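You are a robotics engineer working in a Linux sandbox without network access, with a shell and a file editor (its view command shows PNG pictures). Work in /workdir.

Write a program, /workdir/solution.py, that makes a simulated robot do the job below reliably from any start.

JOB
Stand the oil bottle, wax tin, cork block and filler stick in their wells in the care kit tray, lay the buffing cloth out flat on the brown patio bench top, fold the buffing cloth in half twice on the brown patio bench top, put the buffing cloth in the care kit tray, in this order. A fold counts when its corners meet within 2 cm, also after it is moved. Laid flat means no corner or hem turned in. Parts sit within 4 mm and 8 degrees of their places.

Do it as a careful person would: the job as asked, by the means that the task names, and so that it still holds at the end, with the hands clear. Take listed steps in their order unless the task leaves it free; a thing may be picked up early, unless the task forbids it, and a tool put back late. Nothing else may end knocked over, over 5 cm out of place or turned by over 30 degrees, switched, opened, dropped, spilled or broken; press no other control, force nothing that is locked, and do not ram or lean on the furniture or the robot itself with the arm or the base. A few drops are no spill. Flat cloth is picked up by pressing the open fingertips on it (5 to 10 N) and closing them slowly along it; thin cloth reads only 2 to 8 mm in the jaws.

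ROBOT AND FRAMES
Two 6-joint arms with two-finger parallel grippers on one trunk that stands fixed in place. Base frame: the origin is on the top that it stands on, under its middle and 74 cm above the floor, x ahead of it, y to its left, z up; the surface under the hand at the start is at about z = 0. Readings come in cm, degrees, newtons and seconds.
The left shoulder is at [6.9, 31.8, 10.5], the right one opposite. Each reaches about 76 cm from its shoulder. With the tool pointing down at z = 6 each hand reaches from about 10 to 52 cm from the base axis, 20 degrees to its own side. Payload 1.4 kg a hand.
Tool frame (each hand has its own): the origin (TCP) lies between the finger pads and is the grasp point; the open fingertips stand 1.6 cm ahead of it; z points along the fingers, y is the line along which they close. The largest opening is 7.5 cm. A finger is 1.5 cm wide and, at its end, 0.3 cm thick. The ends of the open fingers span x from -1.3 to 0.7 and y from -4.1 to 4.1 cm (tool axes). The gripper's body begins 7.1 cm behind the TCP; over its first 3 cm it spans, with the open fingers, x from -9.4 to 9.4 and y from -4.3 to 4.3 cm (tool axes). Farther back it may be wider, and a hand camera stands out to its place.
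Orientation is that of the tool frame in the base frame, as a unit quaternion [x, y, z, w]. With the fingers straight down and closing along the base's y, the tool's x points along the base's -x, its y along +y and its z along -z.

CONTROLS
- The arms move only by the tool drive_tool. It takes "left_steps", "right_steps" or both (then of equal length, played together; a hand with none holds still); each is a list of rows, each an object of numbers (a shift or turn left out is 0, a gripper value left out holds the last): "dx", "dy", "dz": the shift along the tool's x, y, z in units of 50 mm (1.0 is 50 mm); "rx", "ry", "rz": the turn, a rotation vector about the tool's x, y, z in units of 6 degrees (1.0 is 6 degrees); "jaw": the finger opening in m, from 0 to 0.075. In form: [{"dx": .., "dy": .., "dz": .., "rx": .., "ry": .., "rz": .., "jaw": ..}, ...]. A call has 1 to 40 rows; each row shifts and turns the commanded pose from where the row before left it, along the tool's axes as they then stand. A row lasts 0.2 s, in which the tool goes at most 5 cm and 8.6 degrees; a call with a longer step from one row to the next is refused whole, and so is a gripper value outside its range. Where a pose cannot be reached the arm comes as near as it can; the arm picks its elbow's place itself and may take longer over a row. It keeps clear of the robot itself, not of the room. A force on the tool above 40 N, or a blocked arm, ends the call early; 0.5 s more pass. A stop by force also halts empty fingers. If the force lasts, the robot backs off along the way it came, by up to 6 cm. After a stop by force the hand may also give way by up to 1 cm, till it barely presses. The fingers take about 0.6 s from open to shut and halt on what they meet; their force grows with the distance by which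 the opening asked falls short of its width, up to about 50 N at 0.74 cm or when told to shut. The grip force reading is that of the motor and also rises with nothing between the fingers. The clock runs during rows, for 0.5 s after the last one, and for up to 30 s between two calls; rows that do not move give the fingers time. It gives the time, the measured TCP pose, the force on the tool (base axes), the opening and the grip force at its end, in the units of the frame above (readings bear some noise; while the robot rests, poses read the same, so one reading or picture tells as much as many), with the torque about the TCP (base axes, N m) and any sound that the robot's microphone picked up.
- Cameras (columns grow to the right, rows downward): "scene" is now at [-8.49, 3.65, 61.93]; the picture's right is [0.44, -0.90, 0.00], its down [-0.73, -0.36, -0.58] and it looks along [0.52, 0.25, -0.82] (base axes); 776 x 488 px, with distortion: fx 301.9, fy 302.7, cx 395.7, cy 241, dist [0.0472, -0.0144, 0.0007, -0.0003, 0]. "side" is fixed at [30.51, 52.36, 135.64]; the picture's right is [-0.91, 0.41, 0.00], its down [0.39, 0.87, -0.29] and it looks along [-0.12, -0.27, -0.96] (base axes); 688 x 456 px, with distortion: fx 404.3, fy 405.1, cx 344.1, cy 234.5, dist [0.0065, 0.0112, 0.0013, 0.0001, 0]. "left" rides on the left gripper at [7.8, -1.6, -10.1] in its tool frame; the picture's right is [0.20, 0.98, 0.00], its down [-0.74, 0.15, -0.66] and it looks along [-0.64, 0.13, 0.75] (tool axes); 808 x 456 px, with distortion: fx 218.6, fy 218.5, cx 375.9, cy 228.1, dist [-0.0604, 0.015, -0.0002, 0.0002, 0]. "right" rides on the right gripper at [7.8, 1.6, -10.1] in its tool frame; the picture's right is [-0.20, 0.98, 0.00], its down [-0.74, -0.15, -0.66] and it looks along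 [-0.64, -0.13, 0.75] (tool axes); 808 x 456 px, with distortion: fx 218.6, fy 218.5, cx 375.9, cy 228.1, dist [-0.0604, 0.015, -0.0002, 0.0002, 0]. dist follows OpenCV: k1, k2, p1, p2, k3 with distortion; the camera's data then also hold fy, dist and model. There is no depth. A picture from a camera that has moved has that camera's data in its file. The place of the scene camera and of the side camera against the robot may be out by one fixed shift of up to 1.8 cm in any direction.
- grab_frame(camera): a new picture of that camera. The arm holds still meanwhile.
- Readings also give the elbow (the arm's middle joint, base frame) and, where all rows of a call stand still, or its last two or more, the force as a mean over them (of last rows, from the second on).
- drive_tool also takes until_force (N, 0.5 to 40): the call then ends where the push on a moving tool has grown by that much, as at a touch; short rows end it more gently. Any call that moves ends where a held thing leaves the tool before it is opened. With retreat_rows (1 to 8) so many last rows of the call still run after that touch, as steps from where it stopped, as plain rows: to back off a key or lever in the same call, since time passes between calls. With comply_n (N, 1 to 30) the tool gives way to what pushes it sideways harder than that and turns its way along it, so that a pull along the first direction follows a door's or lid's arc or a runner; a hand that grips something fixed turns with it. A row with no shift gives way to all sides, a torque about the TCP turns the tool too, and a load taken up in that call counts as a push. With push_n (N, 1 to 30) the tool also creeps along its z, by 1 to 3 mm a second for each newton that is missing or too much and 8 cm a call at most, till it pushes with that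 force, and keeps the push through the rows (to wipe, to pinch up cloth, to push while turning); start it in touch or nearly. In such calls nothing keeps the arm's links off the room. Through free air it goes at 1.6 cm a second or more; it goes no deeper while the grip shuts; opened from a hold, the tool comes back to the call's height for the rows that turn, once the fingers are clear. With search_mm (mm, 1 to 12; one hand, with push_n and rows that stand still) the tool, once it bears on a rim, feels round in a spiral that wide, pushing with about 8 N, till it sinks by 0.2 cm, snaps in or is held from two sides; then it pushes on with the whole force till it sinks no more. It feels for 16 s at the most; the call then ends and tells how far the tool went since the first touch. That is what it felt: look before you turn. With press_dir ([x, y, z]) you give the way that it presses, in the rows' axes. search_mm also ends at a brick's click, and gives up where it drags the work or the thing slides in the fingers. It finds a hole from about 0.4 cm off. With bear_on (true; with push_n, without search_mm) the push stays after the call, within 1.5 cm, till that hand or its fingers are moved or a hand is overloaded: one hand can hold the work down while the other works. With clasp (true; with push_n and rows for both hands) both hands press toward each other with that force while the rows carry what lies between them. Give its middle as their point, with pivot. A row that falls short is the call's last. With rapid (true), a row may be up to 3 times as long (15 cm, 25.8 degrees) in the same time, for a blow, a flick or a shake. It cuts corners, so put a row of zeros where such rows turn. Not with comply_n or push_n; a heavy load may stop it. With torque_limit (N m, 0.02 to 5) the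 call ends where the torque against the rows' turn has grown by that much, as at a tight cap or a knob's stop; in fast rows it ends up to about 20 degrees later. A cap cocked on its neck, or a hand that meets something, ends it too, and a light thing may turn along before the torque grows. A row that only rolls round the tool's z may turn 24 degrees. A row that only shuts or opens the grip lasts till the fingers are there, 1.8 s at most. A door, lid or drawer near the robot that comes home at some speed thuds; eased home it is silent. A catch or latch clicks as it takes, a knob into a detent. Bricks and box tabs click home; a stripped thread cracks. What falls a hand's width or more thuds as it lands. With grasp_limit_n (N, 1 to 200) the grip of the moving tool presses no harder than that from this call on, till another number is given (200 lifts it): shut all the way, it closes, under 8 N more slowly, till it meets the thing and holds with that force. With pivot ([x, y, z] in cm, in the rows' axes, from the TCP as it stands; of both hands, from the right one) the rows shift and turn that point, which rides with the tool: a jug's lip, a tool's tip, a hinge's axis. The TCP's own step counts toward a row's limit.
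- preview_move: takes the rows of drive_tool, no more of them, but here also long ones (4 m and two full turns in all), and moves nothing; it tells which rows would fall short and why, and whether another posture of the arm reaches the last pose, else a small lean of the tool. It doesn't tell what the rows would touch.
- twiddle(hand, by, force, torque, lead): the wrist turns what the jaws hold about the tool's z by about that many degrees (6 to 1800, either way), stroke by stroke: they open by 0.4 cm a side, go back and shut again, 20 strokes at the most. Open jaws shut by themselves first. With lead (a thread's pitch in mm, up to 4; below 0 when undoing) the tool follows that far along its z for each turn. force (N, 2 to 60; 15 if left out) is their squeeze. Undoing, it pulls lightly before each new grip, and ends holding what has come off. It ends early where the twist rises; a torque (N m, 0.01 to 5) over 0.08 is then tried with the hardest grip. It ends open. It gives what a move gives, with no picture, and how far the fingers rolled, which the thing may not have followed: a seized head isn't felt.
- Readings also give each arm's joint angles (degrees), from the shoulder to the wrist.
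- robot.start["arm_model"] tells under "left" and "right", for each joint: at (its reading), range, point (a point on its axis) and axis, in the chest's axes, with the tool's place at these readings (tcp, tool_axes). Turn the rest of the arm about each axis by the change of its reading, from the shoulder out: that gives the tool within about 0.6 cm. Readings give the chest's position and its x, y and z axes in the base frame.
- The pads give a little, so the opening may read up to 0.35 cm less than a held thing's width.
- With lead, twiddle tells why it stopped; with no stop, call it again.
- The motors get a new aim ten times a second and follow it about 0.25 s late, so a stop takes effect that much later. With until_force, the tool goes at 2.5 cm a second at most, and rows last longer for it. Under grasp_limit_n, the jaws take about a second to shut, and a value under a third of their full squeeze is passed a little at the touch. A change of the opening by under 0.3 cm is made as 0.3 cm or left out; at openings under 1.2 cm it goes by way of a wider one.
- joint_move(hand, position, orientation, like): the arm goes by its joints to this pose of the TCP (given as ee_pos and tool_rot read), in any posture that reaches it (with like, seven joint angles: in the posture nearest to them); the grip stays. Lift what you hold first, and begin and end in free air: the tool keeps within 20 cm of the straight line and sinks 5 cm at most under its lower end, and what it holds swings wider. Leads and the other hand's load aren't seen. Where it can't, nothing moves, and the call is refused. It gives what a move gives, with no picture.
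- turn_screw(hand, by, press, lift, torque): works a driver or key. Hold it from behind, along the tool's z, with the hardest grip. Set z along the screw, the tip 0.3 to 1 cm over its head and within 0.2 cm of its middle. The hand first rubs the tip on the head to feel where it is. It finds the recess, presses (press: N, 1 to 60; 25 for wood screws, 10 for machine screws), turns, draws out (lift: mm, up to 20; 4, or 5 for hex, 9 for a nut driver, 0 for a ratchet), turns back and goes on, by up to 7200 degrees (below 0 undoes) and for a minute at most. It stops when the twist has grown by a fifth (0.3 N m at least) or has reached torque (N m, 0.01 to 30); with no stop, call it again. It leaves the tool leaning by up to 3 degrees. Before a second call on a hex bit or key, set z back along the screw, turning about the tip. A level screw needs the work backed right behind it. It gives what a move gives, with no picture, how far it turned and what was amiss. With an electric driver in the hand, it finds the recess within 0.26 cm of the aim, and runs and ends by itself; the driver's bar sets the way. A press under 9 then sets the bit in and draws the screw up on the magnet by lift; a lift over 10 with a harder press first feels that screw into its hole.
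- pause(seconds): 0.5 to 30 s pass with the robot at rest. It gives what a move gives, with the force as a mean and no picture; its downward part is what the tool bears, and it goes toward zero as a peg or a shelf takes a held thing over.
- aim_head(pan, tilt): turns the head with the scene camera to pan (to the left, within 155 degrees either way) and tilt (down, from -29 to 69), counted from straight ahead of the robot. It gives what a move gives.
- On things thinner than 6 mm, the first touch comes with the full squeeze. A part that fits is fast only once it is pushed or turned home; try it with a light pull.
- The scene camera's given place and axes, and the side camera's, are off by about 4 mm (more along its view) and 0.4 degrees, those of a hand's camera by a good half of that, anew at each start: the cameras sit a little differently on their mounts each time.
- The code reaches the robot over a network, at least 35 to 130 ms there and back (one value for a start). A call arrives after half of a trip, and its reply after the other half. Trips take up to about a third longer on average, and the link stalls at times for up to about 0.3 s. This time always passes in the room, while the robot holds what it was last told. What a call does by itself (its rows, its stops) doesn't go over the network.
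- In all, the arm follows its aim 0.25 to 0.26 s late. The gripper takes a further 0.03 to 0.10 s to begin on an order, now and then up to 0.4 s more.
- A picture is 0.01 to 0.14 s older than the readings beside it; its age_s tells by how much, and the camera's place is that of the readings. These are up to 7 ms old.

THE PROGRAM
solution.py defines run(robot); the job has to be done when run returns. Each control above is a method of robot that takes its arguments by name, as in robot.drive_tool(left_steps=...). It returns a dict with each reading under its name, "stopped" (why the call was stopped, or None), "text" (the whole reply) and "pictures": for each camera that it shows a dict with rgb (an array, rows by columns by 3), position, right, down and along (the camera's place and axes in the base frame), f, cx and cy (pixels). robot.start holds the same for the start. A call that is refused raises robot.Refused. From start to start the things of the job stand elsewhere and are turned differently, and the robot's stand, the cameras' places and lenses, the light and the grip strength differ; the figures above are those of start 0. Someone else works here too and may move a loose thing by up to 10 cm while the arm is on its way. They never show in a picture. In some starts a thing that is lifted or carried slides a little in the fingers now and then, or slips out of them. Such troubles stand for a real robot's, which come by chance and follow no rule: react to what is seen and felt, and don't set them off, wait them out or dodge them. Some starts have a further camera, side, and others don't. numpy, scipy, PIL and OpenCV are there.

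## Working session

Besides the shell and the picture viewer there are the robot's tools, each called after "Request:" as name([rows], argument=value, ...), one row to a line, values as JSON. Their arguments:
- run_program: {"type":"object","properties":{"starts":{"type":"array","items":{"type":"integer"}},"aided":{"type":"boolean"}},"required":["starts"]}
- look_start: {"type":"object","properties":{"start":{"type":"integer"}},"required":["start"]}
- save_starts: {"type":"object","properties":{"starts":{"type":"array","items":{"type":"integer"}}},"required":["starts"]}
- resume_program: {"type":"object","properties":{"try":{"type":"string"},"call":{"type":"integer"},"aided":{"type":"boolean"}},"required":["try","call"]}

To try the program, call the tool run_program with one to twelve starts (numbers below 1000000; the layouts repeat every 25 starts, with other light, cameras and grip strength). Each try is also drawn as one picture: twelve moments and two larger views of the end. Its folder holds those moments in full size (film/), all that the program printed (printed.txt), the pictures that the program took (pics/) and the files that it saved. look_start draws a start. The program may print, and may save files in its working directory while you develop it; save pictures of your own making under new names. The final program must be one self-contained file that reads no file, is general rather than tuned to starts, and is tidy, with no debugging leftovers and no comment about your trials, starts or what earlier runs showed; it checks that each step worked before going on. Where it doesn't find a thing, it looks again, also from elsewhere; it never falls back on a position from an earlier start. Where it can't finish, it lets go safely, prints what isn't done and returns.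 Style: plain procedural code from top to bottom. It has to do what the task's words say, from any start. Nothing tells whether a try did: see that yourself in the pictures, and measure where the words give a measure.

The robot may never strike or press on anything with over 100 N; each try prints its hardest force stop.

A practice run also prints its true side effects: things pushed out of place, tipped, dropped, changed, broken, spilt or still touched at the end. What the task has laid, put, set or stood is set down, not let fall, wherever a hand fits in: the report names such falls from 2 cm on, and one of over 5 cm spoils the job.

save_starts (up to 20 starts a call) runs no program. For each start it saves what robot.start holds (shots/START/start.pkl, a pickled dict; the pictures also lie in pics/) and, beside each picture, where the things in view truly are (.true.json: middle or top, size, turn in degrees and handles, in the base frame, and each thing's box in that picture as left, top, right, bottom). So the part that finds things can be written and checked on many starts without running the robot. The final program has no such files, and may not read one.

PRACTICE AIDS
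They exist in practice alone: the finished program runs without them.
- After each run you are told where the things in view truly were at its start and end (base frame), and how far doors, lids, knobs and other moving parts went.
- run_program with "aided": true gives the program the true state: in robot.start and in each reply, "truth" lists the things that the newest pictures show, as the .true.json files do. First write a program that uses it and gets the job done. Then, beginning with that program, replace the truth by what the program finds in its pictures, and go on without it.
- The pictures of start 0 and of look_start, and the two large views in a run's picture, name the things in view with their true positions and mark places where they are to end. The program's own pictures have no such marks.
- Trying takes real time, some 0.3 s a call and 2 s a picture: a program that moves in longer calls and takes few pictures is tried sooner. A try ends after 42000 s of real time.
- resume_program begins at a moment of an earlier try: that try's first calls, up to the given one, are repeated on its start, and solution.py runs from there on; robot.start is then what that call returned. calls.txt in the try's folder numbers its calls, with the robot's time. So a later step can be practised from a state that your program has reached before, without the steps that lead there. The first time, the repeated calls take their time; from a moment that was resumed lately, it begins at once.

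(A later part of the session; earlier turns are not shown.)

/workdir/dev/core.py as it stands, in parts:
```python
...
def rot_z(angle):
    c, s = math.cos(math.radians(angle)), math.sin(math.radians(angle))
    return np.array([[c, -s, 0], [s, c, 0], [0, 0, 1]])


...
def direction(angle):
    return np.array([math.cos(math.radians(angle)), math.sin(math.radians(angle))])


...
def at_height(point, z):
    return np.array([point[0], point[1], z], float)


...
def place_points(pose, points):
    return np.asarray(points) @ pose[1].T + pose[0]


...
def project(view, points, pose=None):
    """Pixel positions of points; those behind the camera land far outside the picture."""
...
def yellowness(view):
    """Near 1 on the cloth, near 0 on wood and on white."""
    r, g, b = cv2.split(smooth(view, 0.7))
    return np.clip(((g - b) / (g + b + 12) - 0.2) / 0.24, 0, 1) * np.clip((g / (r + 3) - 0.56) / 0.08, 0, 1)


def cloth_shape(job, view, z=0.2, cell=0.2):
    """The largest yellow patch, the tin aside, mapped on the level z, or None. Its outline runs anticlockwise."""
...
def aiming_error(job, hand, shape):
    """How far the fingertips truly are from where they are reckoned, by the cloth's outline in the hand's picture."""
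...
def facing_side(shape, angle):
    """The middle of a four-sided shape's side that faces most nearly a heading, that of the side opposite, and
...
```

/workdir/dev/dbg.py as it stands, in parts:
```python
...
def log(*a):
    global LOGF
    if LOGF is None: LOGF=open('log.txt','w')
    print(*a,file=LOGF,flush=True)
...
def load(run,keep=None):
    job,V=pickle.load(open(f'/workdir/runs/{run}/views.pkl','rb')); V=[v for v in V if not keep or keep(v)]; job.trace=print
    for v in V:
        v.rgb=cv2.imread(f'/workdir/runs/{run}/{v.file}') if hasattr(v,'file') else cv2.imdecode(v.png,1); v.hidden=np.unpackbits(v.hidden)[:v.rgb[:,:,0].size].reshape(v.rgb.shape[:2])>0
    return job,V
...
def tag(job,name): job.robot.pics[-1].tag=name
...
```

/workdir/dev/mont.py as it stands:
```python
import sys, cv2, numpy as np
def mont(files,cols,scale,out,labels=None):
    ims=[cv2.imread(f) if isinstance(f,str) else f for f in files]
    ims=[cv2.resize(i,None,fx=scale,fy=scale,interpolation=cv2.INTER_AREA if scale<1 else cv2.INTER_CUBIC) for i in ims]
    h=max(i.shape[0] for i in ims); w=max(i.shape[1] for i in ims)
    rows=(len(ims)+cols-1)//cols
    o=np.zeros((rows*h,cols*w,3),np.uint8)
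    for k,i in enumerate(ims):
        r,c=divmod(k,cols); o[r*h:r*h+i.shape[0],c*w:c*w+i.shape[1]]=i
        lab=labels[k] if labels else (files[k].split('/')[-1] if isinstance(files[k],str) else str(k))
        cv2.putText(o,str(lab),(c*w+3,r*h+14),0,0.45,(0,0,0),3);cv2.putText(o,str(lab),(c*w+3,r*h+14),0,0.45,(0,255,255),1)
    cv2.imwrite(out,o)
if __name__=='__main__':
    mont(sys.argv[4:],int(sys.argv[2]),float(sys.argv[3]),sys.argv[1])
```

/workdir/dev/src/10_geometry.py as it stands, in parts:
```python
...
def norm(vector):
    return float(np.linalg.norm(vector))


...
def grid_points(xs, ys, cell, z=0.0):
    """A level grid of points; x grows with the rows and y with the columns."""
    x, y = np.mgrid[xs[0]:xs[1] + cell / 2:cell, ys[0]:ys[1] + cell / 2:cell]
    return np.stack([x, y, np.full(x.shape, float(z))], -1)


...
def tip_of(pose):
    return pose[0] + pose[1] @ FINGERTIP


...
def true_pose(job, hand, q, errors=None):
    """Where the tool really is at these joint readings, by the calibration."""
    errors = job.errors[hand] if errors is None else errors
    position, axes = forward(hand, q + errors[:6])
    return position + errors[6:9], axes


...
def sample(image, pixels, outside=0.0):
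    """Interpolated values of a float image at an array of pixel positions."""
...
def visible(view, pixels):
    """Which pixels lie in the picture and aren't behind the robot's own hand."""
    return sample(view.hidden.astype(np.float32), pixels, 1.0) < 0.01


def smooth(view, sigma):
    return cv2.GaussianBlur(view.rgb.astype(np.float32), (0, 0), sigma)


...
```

View /workdir/dev/m1.png

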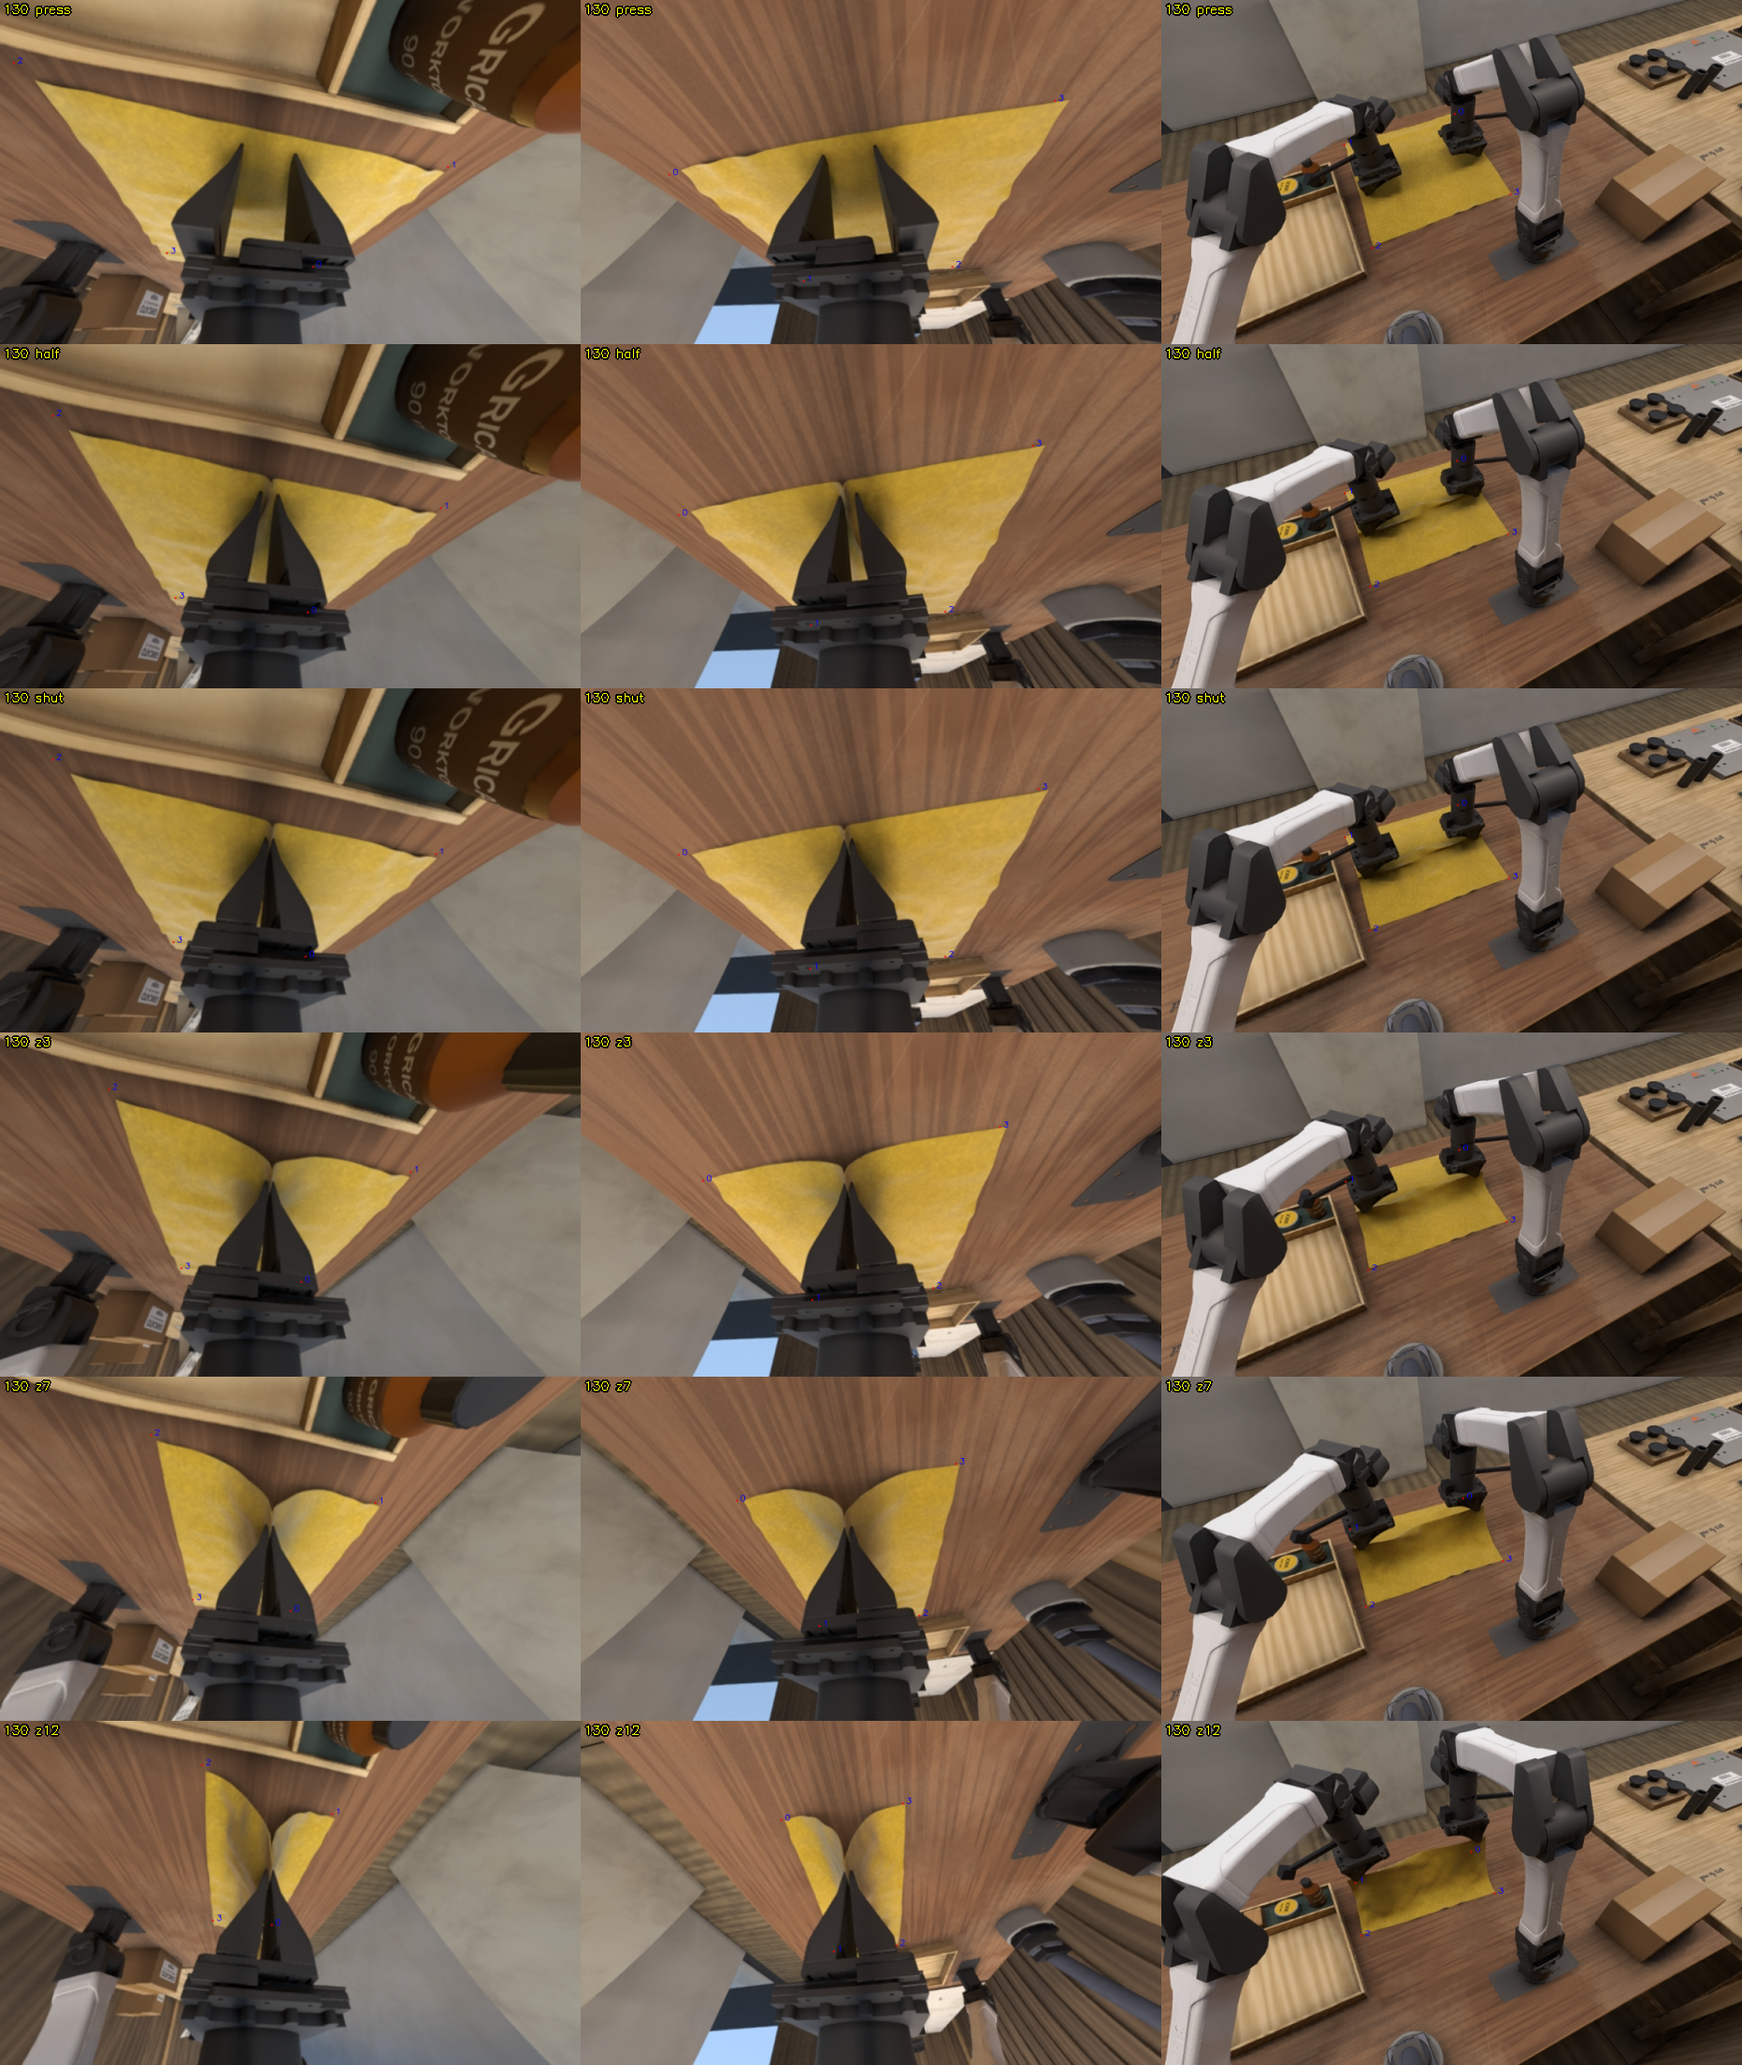

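```bash
cd /workdir/dev; cat > t77.py <<'E'
from show import *
ims=[];lab=[]; H=sys.argv[2]
for d in sorted(glob.glob(f'/workdir/runs/{sys.argv[1]}*')):
    run=d.split('/')[-1]; job,V=load(run,lambda v:v.cam in HANDS or v.tag.startswith('hang')); k=[i for i,v in enumerate(V) if v.tag.startswith('hang')]
    if not k: continue
    v=[v for v in V[:k[0]] if v.cam==H][-2]; im=v.rgb[:,:,::-1].copy(); m=(yellowness(v)>.5).astype(np.uint8)
    cv2.drawContours(im,cv2.findContours(m,cv2.RETR_LIST,cv2.CHAIN_APPROX_NONE)[0],-1,(255,0,0),1)
    C=np.array(v.truth['buffing cloth']['own_corners'])
    for c in C: cv2.circle(im,tuple(int(x) for x in project(v,c)),2,(0,0,255),-1)
    ims.append(im[60:380,60:720]); lab.append(run[9:])
mont(ims,3,1,'/workdir/dev/m1.png',lab)
E
python3 t77.py 115 left
```

```text
(no output)
```

View /workdir/dev/m1.png

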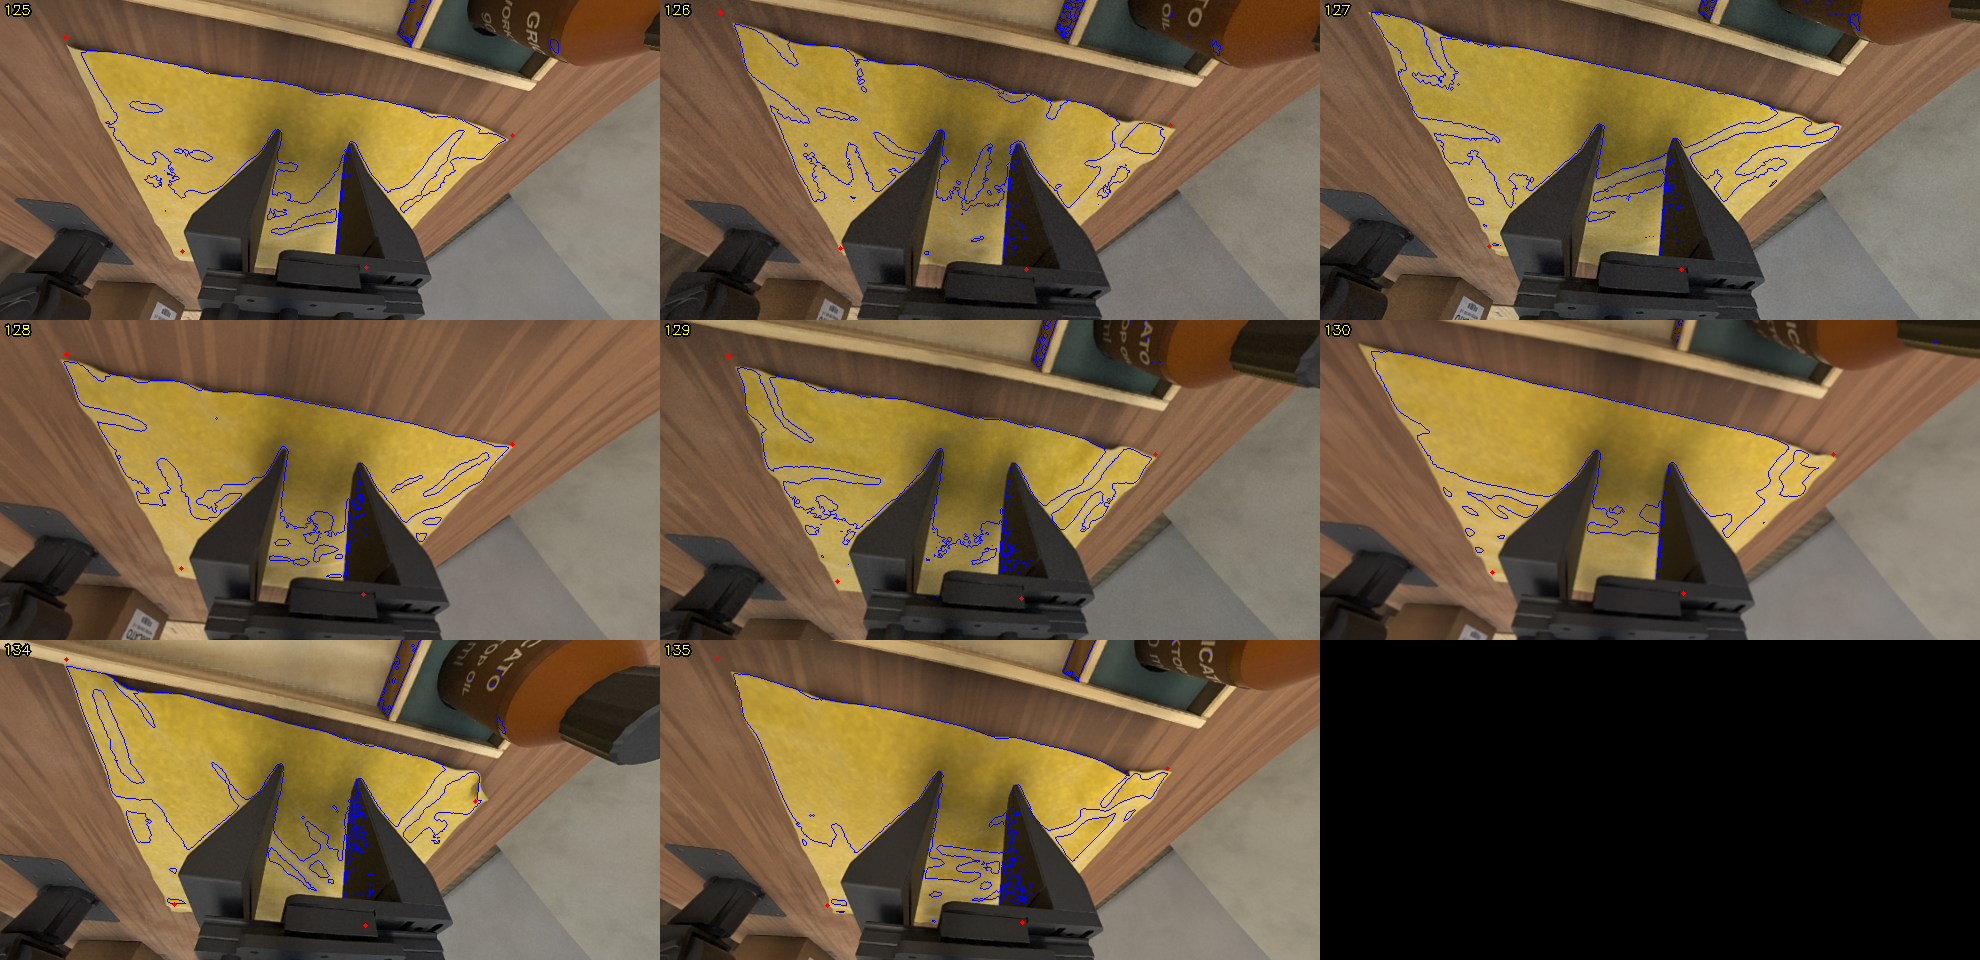

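```bash
cd /workdir/dev; sed -n 1,400p src/10_geometry.py | grep -n "^def " ; grep -n -A8 "^def smooth\|^def make_view" src/10_geometry.py; cat > t78.py <<'E'
from show import *
ims=[];lab=[]
for d in sorted(glob.glob(f'/workdir/runs/{sys.argv[1]}*')):
    run=d.split('/')[-1]; job,V=load(run,lambda v:v.cam in HANDS or v.tag.startswith('hang')); k=[i for i,v in enumerate(V) if v.tag.startswith('hang')]
    if not k: continue
    for H in HANDS:
        v=[v for v in V[:k[0]] if v.cam==H][-2]; r,g,b=cv2.split(smooth(v,.7)); C=np.array(v.truth['buffing cloth']['own_corners'])
        G=grid_points((5,62),(-45,3),.4,.1).reshape(-1,3); px=project(v,G); ok=visible(v,px)&(np.linalg.norm(G-tip_of(true_pose(job,H,v.q)),axis=1)<32)
        d=np.array([cv2.pointPolygonTest(C[:,:2].astype(np.float32),tuple(map(float,p[:2])),True) for p in G])
        f=[(g-b)/(r-b+6),(g-b)/(g+b+12),np.log((g+3)/(r+3))]
        print(run[9:],H[0],*[f'{n} '+' '.join(str(np.percentile(sample(x,px[ok&m]),(2,50,98)).round(2)) for x in f) for n,m in (('cl',d>2),('be',(d<-2)&(d>-4)))])
        if H=='left': ims.append(cv2.applyColorMap((np.clip(f[0],0,1)*255).astype(np.uint8),cv2.COLORMAP_JET)[60:380,60:720]); lab.append(run[9:])
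mont(ims,3,.8,'/workdir/dev/m1.png',lab)
E
python3 t78.py 115
```

```text
4:def rot(vector):
9:def rotvec(matrix):
14:def rot_x(angle):
19:def rot_y(angle):
24:def rot_z(angle):
29:def attitude(yaw, pitch=0.0):
34:def norm(vector):
38:def unit(vector):
42:def heading(vector):
46:def direction(angle):
50:def wrap(angle, period=360.0):
54:def at_height(point, z):
58:def compose(a, b):
63:def invert(pose):
67:def nudge(pose, change):
72:def blend(a, b, share):
76:def place_points(pose, points):
80:def grid_points(xs, ys, cell, z=0.0):
89:def tip_pose(point, axes):
94:def tip_of(pose):
98:def chain(hand, q):
112:def forward(hand, q):
116:def inverse(hand, pose):
135:def true_pose(job, hand, q, errors=None):
142:def camera_pose(job, hand, q, errors=None):
147:def joint_low(height):
152:def joints_for(job, hand, pose, margin=2.5):
164:def given_pose(picture):
169:def make_view(picture):
178:def project(view, points, pose=None):
192:def rays(view, pixels):
199:def on_plane(view, pixels, z):
205:def sample(image, pixels, outside=0.0):
215:def visible(view, pixels):
220:def smooth(view, sigma):
224:def find_edges(view, image, points, tangents, normals, signs, reach):
169:def make_view(picture):
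170-    """A picture with its lens and its camera's pose."""
171-    return SimpleNamespace(
172-        rgb=np.ascontiguousarray(picture["rgb"]), pose=given_pose(picture), given=given_pose(picture),
173-        focal=np.array([picture["f"], picture.get("fy", picture["f"])]),
174-        centre=np.array([picture["cx"], picture["cy"]]),
175-        dist=np.array(picture.get("dist", np.zeros(5)), float), hidden=np.zeros(picture["rgb"].shape[:2], bool))
176-
177-
--
220:def smooth(view, sigma):
221-    return cv2.GaussianBlur(view.rgb.astype(np.float32), (0, 0), sigma)
222-
223-
224-def find_edges(view, image, points, tangents, normals, signs, reach):
225-    """Search across each model edge for the step in the image that it should make.
226-
227-    The image rises along the normal where the sign is 1 and falls where it is -1; with several
228-    channels, the strongest step of any kind counts. Gives the indices of the edges that were found,
125 l cl [0.26 0.7  0.73] [0.04 0.33 0.45] [-0.19 -0.16 -0.07] be [0.34 0.38 0.56] [0.12 0.13 0.16] [-0.32 -0.29 -0.15]
125 r cl [0.73 0.75 0.77] [0.24 0.36 0.47] [-0.17 -0.14 -0.1 ] be [0.4  0.42 0.45] [0.12 0.14 0.15] [-0.28 -0.25 -0.22]
126 l cl [0.63 0.69 0.73] [0.19 0.33 0.46] [-0.2  -0.17 -0.12] be [0.33 0.37 0.4 ] [0.12 0.14 0.16] [-0.33 -0.31 -0.27]
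126 r cl [0.59 0.64 0.68] [0.24 0.38 0.49] [-0.27 -0.23 -0.19] be [0.34 0.37 0.39] [0.14 0.16 0.18] [-0.4  -0.35 -0.31]
127 l cl [0.65 0.73 0.75] [0.17 0.33 0.46] [-0.18 -0.14 -0.09] be [0.33 0.39 0.43] [0.11 0.13 0.15] [-0.3  -0.27 -0.23]
127 r cl [0.59 0.63 0.66] [0.23 0.35 0.47] [-0.27 -0.24 -0.21] be [0.32 0.34 0.36] [0.12 0.14 0.15] [-0.39 -0.35 -0.32]
128 l cl [0.64 0.69 0.72] [0.21 0.34 0.47] [-0.21 -0.18 -0.13] be [0.35 0.38 0.4 ] [0.13 0.15 0.16] [-0.34 -0.32 -0.28]
128 r cl [0.71 0.76 0.78] [0.21 0.35 0.44] [-0.15 -0.12 -0.08] be [0.37 0.41 0.44] [0.11 0.12 0.14] [-0.27 -0.23 -0.2 ]
129 l cl [0.56 0.71 0.75] [0.17 0.35 0.48] [-0.19 -0.16 -0.11] be [0.36 0.39 0.54] [0.12 0.14 0.18] [-0.31 -0.29 -0.18]
129 r cl [0.62 0.67 0.7 ] [0.24 0.4  0.49] [-0.24 -0.2  -0.17] be [0.35 0.38 0.4 ] [0.14 0.15 0.17] [-0.35 -0.32 -0.28]
130 l cl [0.65 0.69 0.71] [0.23 0.35 0.45] [-0.21 -0.18 -0.14] be [0.33 0.37 0.47] [0.12 0.14 0.18] [-0.33 -0.32 -0.25]
130 r cl [0.62 0.66 0.69] [0.24 0.37 0.46] [-0.24 -0.21 -0.18] be [0.34 0.36 0.43] [0.13 0.14 0.15] [-0.36 -0.33 -0.25]
134 l cl [0.68 0.72 0.74] [0.21 0.36 0.48] [-0.19 -0.16 -0.11] be [0.37 0.39 0.53] [0.12 0.14 0.2 ] [-0.31 -0.29 -0.22]
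134 r cl [0.65 0.7  0.72] [0.19 0.38 0.47] [-0.21 -0.18 -0.12] be [0.36 0.38 0.42] [0.12 0.14 0.15] [-0.33 -0.29 -0.26]
135 l cl [0.67 0.7  0.73] [0.24 0.39 0.48] [-0.21 -0.18 -0.14] be [0.36 0.39 0.41] [0.13 0.15 0.16] [-0.33 -0.31 -0.27]
135 r cl [0.62 0.68 0.71] [0.21 0.38 0.48] [-0.22 -0.19 -0.16] be [0.38 0.4  0.42] [0.15 0.16 0.17] [-0.34 -0.31 -0.28]
```

View /workdir/dev/m1.png

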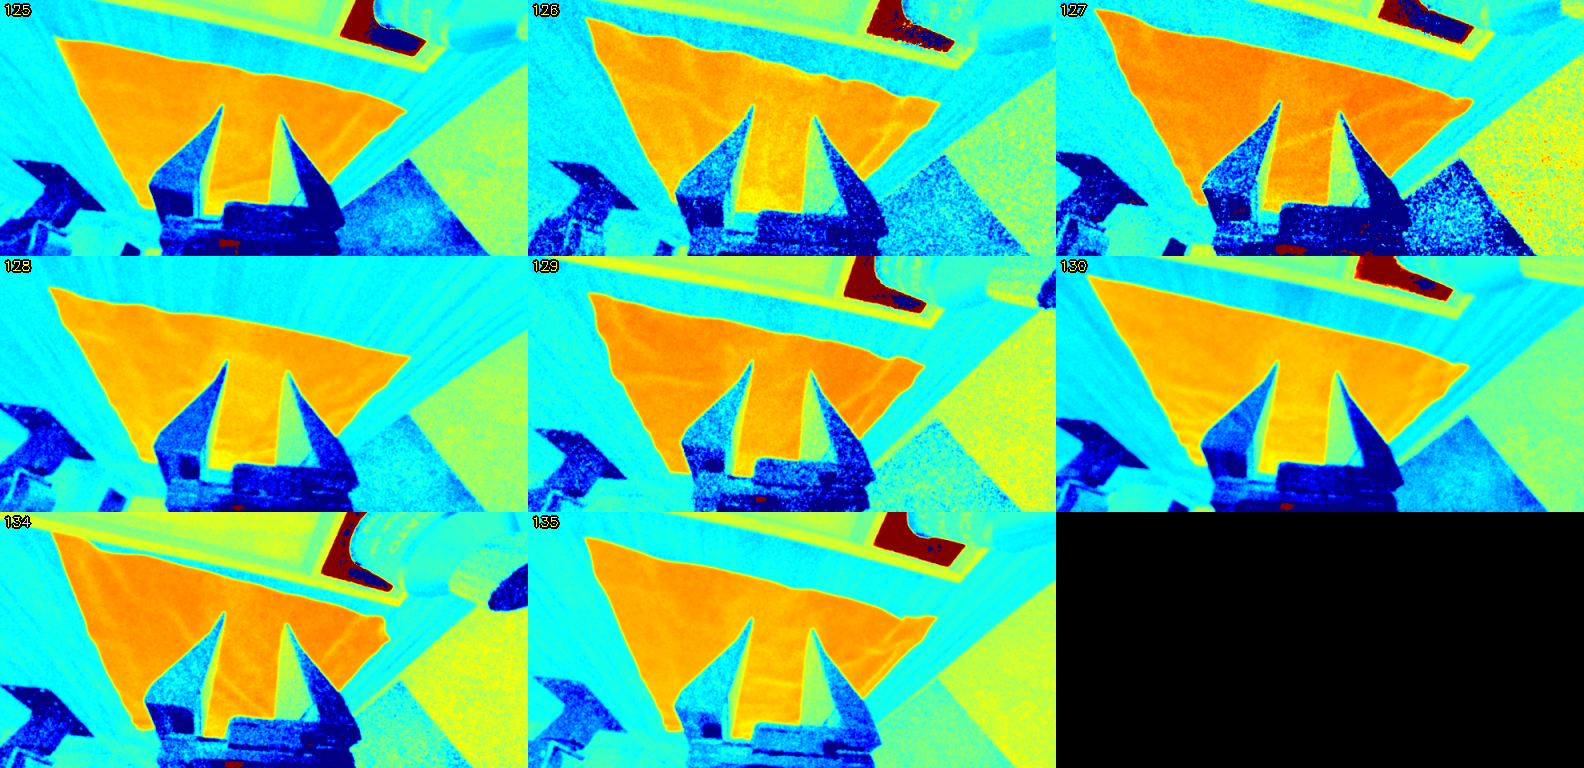

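```bash
cd /workdir/dev; cat > t79.py <<'E'
from show import *
def hue_mask(view):
    r,g,b=cv2.split(smooth(view,.7)); hue=(g-b)/(np.abs(r-b)+6); sure=yellowness(view)>.9
    return np.clip((hue-np.median(hue[sure]))/.24+1,0,1)*(g-b>.14*(g+b))
def reach(job,H,v,line,band):
    tip=tip_of(true_pose(job,H,v.q)); s=1 if H=='left' else -1
    G=grid_points(band,(-23,23),.1)*(s,1,1); Y=sample(hue_mask(v),project(v,place_points((at_height(tip,.2),rot_z(line)),G)))>.5
    ys=G[0,:,1]; lo=np.median([ys[y&(ys<0)].min() for y in Y]); hi=np.median([ys[y&(ys>0)].max() for y in Y]); return lo,hi
if __name__=='__main__':
  for d in sorted(glob.glob(f'/workdir/runs/{sys.argv[1]}*')):
    run=d.split('/')[-1]; job,V=load(run,lambda v:v.cam in HANDS or v.tag); k=[i for i,v in enumerate(V) if v.tag.startswith('hang')]
    if not k: continue
    f=[v for v in V[:k[0]] if v.tag.startswith('flat')][-1]; shape=cloth_shape(job,f); l,r,angle=facing_side(shape,90); line=angle-180
    C0=np.array(f.truth['buffing cloth']['own_corners']); Ch=np.array(V[k[0]].truth['buffing cloth']['own_corners']); job.trace=lambda *a:None
    for H in HANDS:
        s=1 if H=='left' else -1; o=[int(np.argmax(C0[:,:2]@w)) for w in ((1,s),(-1,s))]; out=f'{run[9:]} {H[0]} hang {Ch[o[1],2]-Ch[o[0],2]+.6:5.1f}'
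        W=[v for v in V[:k[0]] if v.cam==H and v.call>f.call]; tips=[tip_of(true_pose(job,H,v.q)) for v in W]
        lo,hi=reach(job,H,W[0],line,(0,4)); out+=f' | hover {lo:.1f} {hi:.1f} sum {lo+hi:4.1f} -> at shut {lo+hi-2*(tips[1]-tips[0])[:2]@direction(line+90):4.1f}'
        for v in W[1:]: lo,hi=reach(job,H,v,line,(0,4)); out+=f' | shut {lo:.1f} {hi:.1f} sum {lo+hi:4.1f}'
        Y=core.yellowness; core.yellowness=lambda v,Y=Y:0; core.yellowness=lambda v:M; M=hue_mask(W[0]); L=core.look; core.look=lambda j,h:W[0]; job.q[H]=W[0].q
        e=aiming_error(job,H,shape); core.yellowness=Y; core.look=L
        print(out,'| aim',e[:2].round(1),'pred',round(2*((l if s>0 else r)-(tips[1]+e)[:2])@direction(line+90),1))
E
python3 t79.py 115
```

```text
125 l hang   0.3 | hover -17.3 18.0 sum  0.7 -> at shut  1.4 | shut -15.9 16.3 sum  0.4 | aim [0.4 0.3] pred 0.5
125 r hang   0.3 | hover -18.7 17.0 sum -1.7 -> at shut  0.4 | shut -16.6 16.2 sum -0.4 | aim [1.1 0.2] pred 0.2
126 l hang   0.2 | hover -16.8 17.7 sum  0.9 -> at shut  0.8 | shut -16.1 16.5 sum  0.4 | aim [-0. -0.] pred 0.2
126 r hang  -0.3 | hover -18.9 16.0 sum -2.9 -> at shut  0.7 | shut -16.3 16.0 sum -0.3 | aim [ 1.1 -0. ] pred 0.8
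127 l hang   3.4 | hover -17.6 17.5 sum -0.1 -> at shut  0.9 | shut -15.4 16.9 sum  1.5 | aim [-0.1 -0.3] pred 0.6
127 r hang  -0.1 | hover -18.6 16.1 sum -2.5 -> at shut  1.4 | shut -16.0 16.1 sum  0.1 | aim [ 1.3 -0. ] pred 1.0
128 l hang  -0.0 | hover -18.4 17.1 sum -1.3 -> at shut -0.0 | shut -16.9 16.2 sum -0.7 | aim [0.2 0.2] pred 0.4
128 r hang  -1.1 | hover -18.5 16.1 sum -2.4 -> at shut  0.4 | shut -16.3 15.5 sum -0.8 | aim [0.6 0.6] pred 1.5
129 l hang   2.1 | hover -17.3 17.2 sum -0.1 -> at shut  1.3 | shut -15.2 14.5 sum -0.7 | aim [0.4 0.4] pred 0.7
129 r hang  -0.3 | hover -17.3 15.8 sum -1.5 -> at shut  0.2 | shut -15.7 15.9 sum  0.2 | aim [ 0.7 -0.1] pred 0.1
130 l hang   2.8 | hover -17.8 17.9 sum  0.1 -> at shut  2.3 | shut -14.9 17.4 sum  2.5 | aim [-0.2 -0.3] pred 2.0
130 r hang  -0.2 | hover -18.5 16.4 sum -2.1 -> at shut  0.7 | shut -15.9 15.9 sum  0.0 | aim [ 1.  -0.1] pred 0.7
134 l hang  -0.5 | hover -17.2 17.4 sum  0.2 -> at shut  0.8 | shut -14.8 16.5 sum  1.7 | aim [0.1 0.3] pred -0.3
134 r hang  -0.2 | hover -18.0 16.4 sum -1.6 -> at shut  1.7 | shut -15.9 15.9 sum  0.0 | aim [1.  0.4] pred 1.8
135 l hang   3.1 | hover -16.9 17.7 sum  0.8 -> at shut  2.4 | shut -14.5 16.2 sum  1.7 | aim [0.1 0. ] pred 1.5
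135 r hang   0.3 | hover -19.3 15.6 sum -3.7 -> at shut  0.8 | shut -16.4 16.2 sum -0.2 | aim [ 1.7 -0.6] pred 1.1
```

```bash
cd /workdir/dev; cat > t80.py <<'E'
from t79 import *
for d in sorted(glob.glob(f'/workdir/runs/{sys.argv[1]}*')):
    job,V=load(d.split('/')[-1],lambda v:v.cam in HANDS and v.tag)
    for H in HANDS:
        print(H,*[f'{v.tag} %.1f %.1f = %.1f |'%(*(r:=reach(job,H,v,-92,(0,4))),sum(r)) for v in V if v.cam==H and v.tag!='z19'])
E
python3 t80.py 116
```

```text
left over -17.4 19.0 = 1.6 | press -16.7 18.7 = 2.0 | half -15.0 17.5 = 2.5 | shut -14.9 17.6 = 2.7 | z3 -14.3 17.0 = 2.7 | z7 -12.2 15.2 = 3.0 | z12 -7.5 10.9 = 3.4 |
right over -17.8 17.4 = -0.4 | press -17.4 17.4 = 0.0 | half -15.8 16.0 = 0.2 | shut -15.9 16.0 = 0.1 | z3 -15.3 15.8 = 0.5 | z7 -13.2 13.4 = 0.2 | z12 -8.6 8.9 = 0.3 |
```

```bash
cd /workdir/dev; python3 show.py 115_start125,115_start132,115_start134,115_start135 flat 9 0.68; cp m1.png m2.png; python3 show.py 115_start131,115_start133,115_start136 flat 9 0.68; for s in 125 132 134 135; do echo == $s; grep -e '^@.* flat' -e '^lay' -e TROUB -e '^apart' ../runs/115_start$s/log.txt | cut -c1-130; done
```

```text
== 125
@0 flat call 176 t 269 open 0.23 cover 0.21
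@1 flat call 193 t 322 open 0.39 cover 0.37
lay [[48.0, -1.0], [33.0, -26.0]] -30 True
apart 28.7 [(0, 0), (0, 0)]
@2 flat call 216 t 371 open 0.97 cover 0.99 sides [34.6 35.3 34.4 34.8] gaps [0.4 2.2 0.4 0.7]
lay [[23.0, -2.0], [21.0, -37.0]] -3 False
apart 28.2 [(0, 0), (0, 0)]
@3 flat call 239 t 420 open 0.76 cover 0.78 sides [27.3 35.4 26.8 34.1] gaps [0.7 1.  0.2 0.6]
lay [[47.0, 1.0], [48.0, -32.0]] 1 True
apart 28.7 [(0, 0), (0, 0)]
@4 flat call 261 t 465 open 0.97 cover 1.01 sides [34.4 35.2 34.8 35. ] gaps [0.4 0.5 0.4 0.4]
TROUBLE the fold has come out askew
== 132
TROUBLE stopped in row 6 (right hand): the held thing left the tool; the commanded pose is now the measured one
@0 flat call 212 t 335 open 0.25 cover 0.22
@1 flat call 229 t 387 open 0.28 cover 0.26
lay [[46.0, -10.0], [18.0, -29.0]] -56 True
apart 38.3 [(0, 0), (45, 45)]
@2 flat call 257 t 439 open 0.4 cover 0.39
lay [[50.0, -2.0], [36.0, -28.0]] -28 False
apart 30.9 [(0, 0), (0, 0)]
@3 flat call 282 t 491 open 0.37 cover 0.38
lay [[17.0, -1.0], [43.0, -24.0]] 48 True
apart 34.2 [(0, 0), (0, 0)]
@4 flat call 318 t 563 open 0.5 cover 0.52
lay [[32.0, -21.0], [56.0, -38.0]] 55 False
TROUBLE left hand out of reach, approached as far as the arm can: row 35 (row 35: the arm would meet the other arm; short by 2.1 c
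@5 flat call 321 t 579 open 0.5 cover 0.52
lay [[46.0, 1.0], [34.0, -25.0]] -25 False
apart 26.0 [(15, 15), (90, 90)]
@6 flat call 343 t 629 open 0.81 cover 0.83 sides [30.1 33.  30.4 33.3] gaps [0.7 2.1 2.5 0.1]
lay [[47.0, 1.0], [47.0, -32.0]] 1 True
apart 28.5 [(0, 0), (0, 0)]
@7 flat call 363 t 672 open 0.89 cover 0.90 sides [33.  32.6 33.4 34.6] gaps [0.5 1.9 2.6 0.1]
lay [[22.0, -2.0], [24.0, -33.0]] 3 False
apart 25.0 [(0, 0), (0, 0)]
@8 flat call 385 t 721 open 0.71 cover 0.73
lay [[47.0, -2.0], [45.0, -37.0]] -3 True
apart 28.6 [(0, 0), (0, 0)]
@9 flat call 405 t 765 open 0.92 cover 0.91 sides [30.8 32.3 34.7 35. ] gaps [0.1 0.7 2.3 0.8]
lay [[21.0, -0.0], [22.0, -33.0]] 2 False
apart 25.1 [(0, 0), (0, 0)]
@10 flat call 427 t 813 open 0.75 cover 0.76 sides [28.9 34.2 25.3 34.9] gaps [0.3 1.3 3.2 0.3]
lay [[49.0, -3.0], [45.0, -37.0]] -6 True
apart 28.6 [(0, 0), (0, 0)]
@11 flat call 447 t 861 open 0.91 cover 0.93 sides [32.8 34.2 34.2 34.1] gaps [0.5 2.2 2.3 0.4]
lay [[23.0, 0.0], [24.0, -32.0]] 1 False
apart 26.3 [(0, 0), (0, 0)]
@12 flat call 467 t 913 open 0.77 cover 0.80 sides [30.1 35.4 25.5 35. ] gaps [0.5 0.4 2.7 0.3]
lay [[48.0, -2.0], [46.0, -36.0]] -4 True
apart 28.5 [(0, 0), (0, 0)]
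@13 flat call 487 t 961 open 0.94 cover 0.96 sides [33.2 35.3 34.7 34. ] gaps [0.3 0.9 2.1 0.7]
lay [[22.0, 2.0], [23.0, -33.0]] 2 False
apart 30.1 [(0, 0), (90, 90)]
== 134
@0 flat call 179 t 278 open 0.22 cover 0.18
@1 flat call 198 t 335 open 0.26 cover 0.24
lay [[44.0, -7.0], [27.0, -27.0]] -41 True
apart 37.4 [(0, 0), (0, 0)]
@2 flat call 236 t 412 open 0.3 cover 0.25
lay [[52.0, -3.0], [44.0, -36.0]] -14 False
apart 30.5 [(0, 0), (0, 0)]
@3 flat call 274 t 495 open 0.38 cover 0.38
lay [[37.0, -10.0], [28.0, -38.0]] -18 True
apart 28.6 [(0, 0), (0, 0)]
@4 flat call 297 t 547 open 0.92 cover 0.92 sides [34.1 33.8 33.3 33.9] gaps [1.4 0.5 1.1 0.3]
@5 flat call 307 t 575 open 0.96 cover 0.98 sides [35.2 35.  33.8 34.1] gaps [1.9 0.6 0.1 0.1]
lay [[23.0, 3.0], [22.0, -32.0]] -1 False
apart 30.2 [(-90, -90), (0, 0)]
@6 flat call 327 t 622 open 0.78 cover 0.79 sides [28.9 34.6 26.3 35. ] gaps [2.2 0.5 0.8 0.1]
lay [[43.0, -2.0], [49.0, -37.0]] 10 True
apart 28.4 [(0, 0), (0, 0)]
@7 flat call 347 t 669 open 0.94 cover 0.96 sides [33.4 34.8 34.2 34.6] gaps [1.7 0.5 0.2 0.2]
lay [[22.0, 4.0], [20.0, -31.0]] -4 False
apart 30.3 [(-90, -90), (0, 0)]
@8 flat call 367 t 717 open 0.74 cover 0.75
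lay [[45.0, -6.0], [47.0, -38.0]] 3 True
apart 26.9 [(0, 0), (0, 0)]
@9 flat call 388 t 766 open 0.95 cover 0.97 sides [34.  34.8 34.3 34.6] gaps [1.  0.8 0.2 0.2]
TROUBLE the fold has come out askew
== 135
@0 flat call 200 t 336 open 0.25 cover 0.24
@1 flat call 219 t 391 open 0.36 cover 0.35
lay [[54.0, -0.0], [28.0, -26.0]] -45 True
TROUBLE stopped in row 2 (right hand): the held thing left the tool; the commanded pose is now the measured one
@2 flat call 241 t 445 open 0.16 cover 0.17
@3 flat call 265 t 502 open 0.35 cover 0.38
lay [[43.0, -16.0], [18.0, -31.0]] -59 False
apart 27.5 [(0, 0), (0, 0)]
@4 flat call 286 t 559 open 0.74 cover 0.78 sides [27.6 35.9 25.9 34.6] gaps [0.8 0.9 0.5 0.5]
lay [[48.0, 0.0], [47.0, -33.0]] -1 True
TROUBLE left hand out of reach, approached as far as the arm can: row 1 (row 1: the arm can't take that pose from this posture; sh
@5 flat call 301 t 592 open 0.73 cover 0.77 sides [27.5 36.  25.8 34.6] gaps [0.8 1.  0.5 0.5]
lay [[47.0, 0.0], [47.0, -34.0]] 0 True
apart 30.7 [(0, 0), (90, 90)]
@6 flat call 321 t 641 open 0.93 cover 0.94 sides [35.5 35.6 30.7 35.6] gaps [1.7 0.5 0.9 0.3]
lay [[20.0, -4.0], [26.0, -38.0]] 9 False
apart 27.6 [(0, 0), (0, 0)]
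@7 flat call 345 t 694 open 0.8 cover 0.84 sides [29.9 35.4 28.5 35.1] gaps [0.6 0.5 1.3 0.9]
@8 flat call 355 t 721 open 0.78 cover 0.81 sides [29.3 35.  27.6 34.6] gaps [0.5 0.2 1.4 0.2]
lay [[49.0, 0.0], [49.0, -34.0]] -1 True
apart 27.6 [(0, 0), (0, 0)]
@9 flat call 383 t 786 open 0.95 cover 0.99 sides [34.1 36.  34.4 34.3] gaps [0.1 0.7 0.9 0.5]
TROUBLE the fold has come out askew
```

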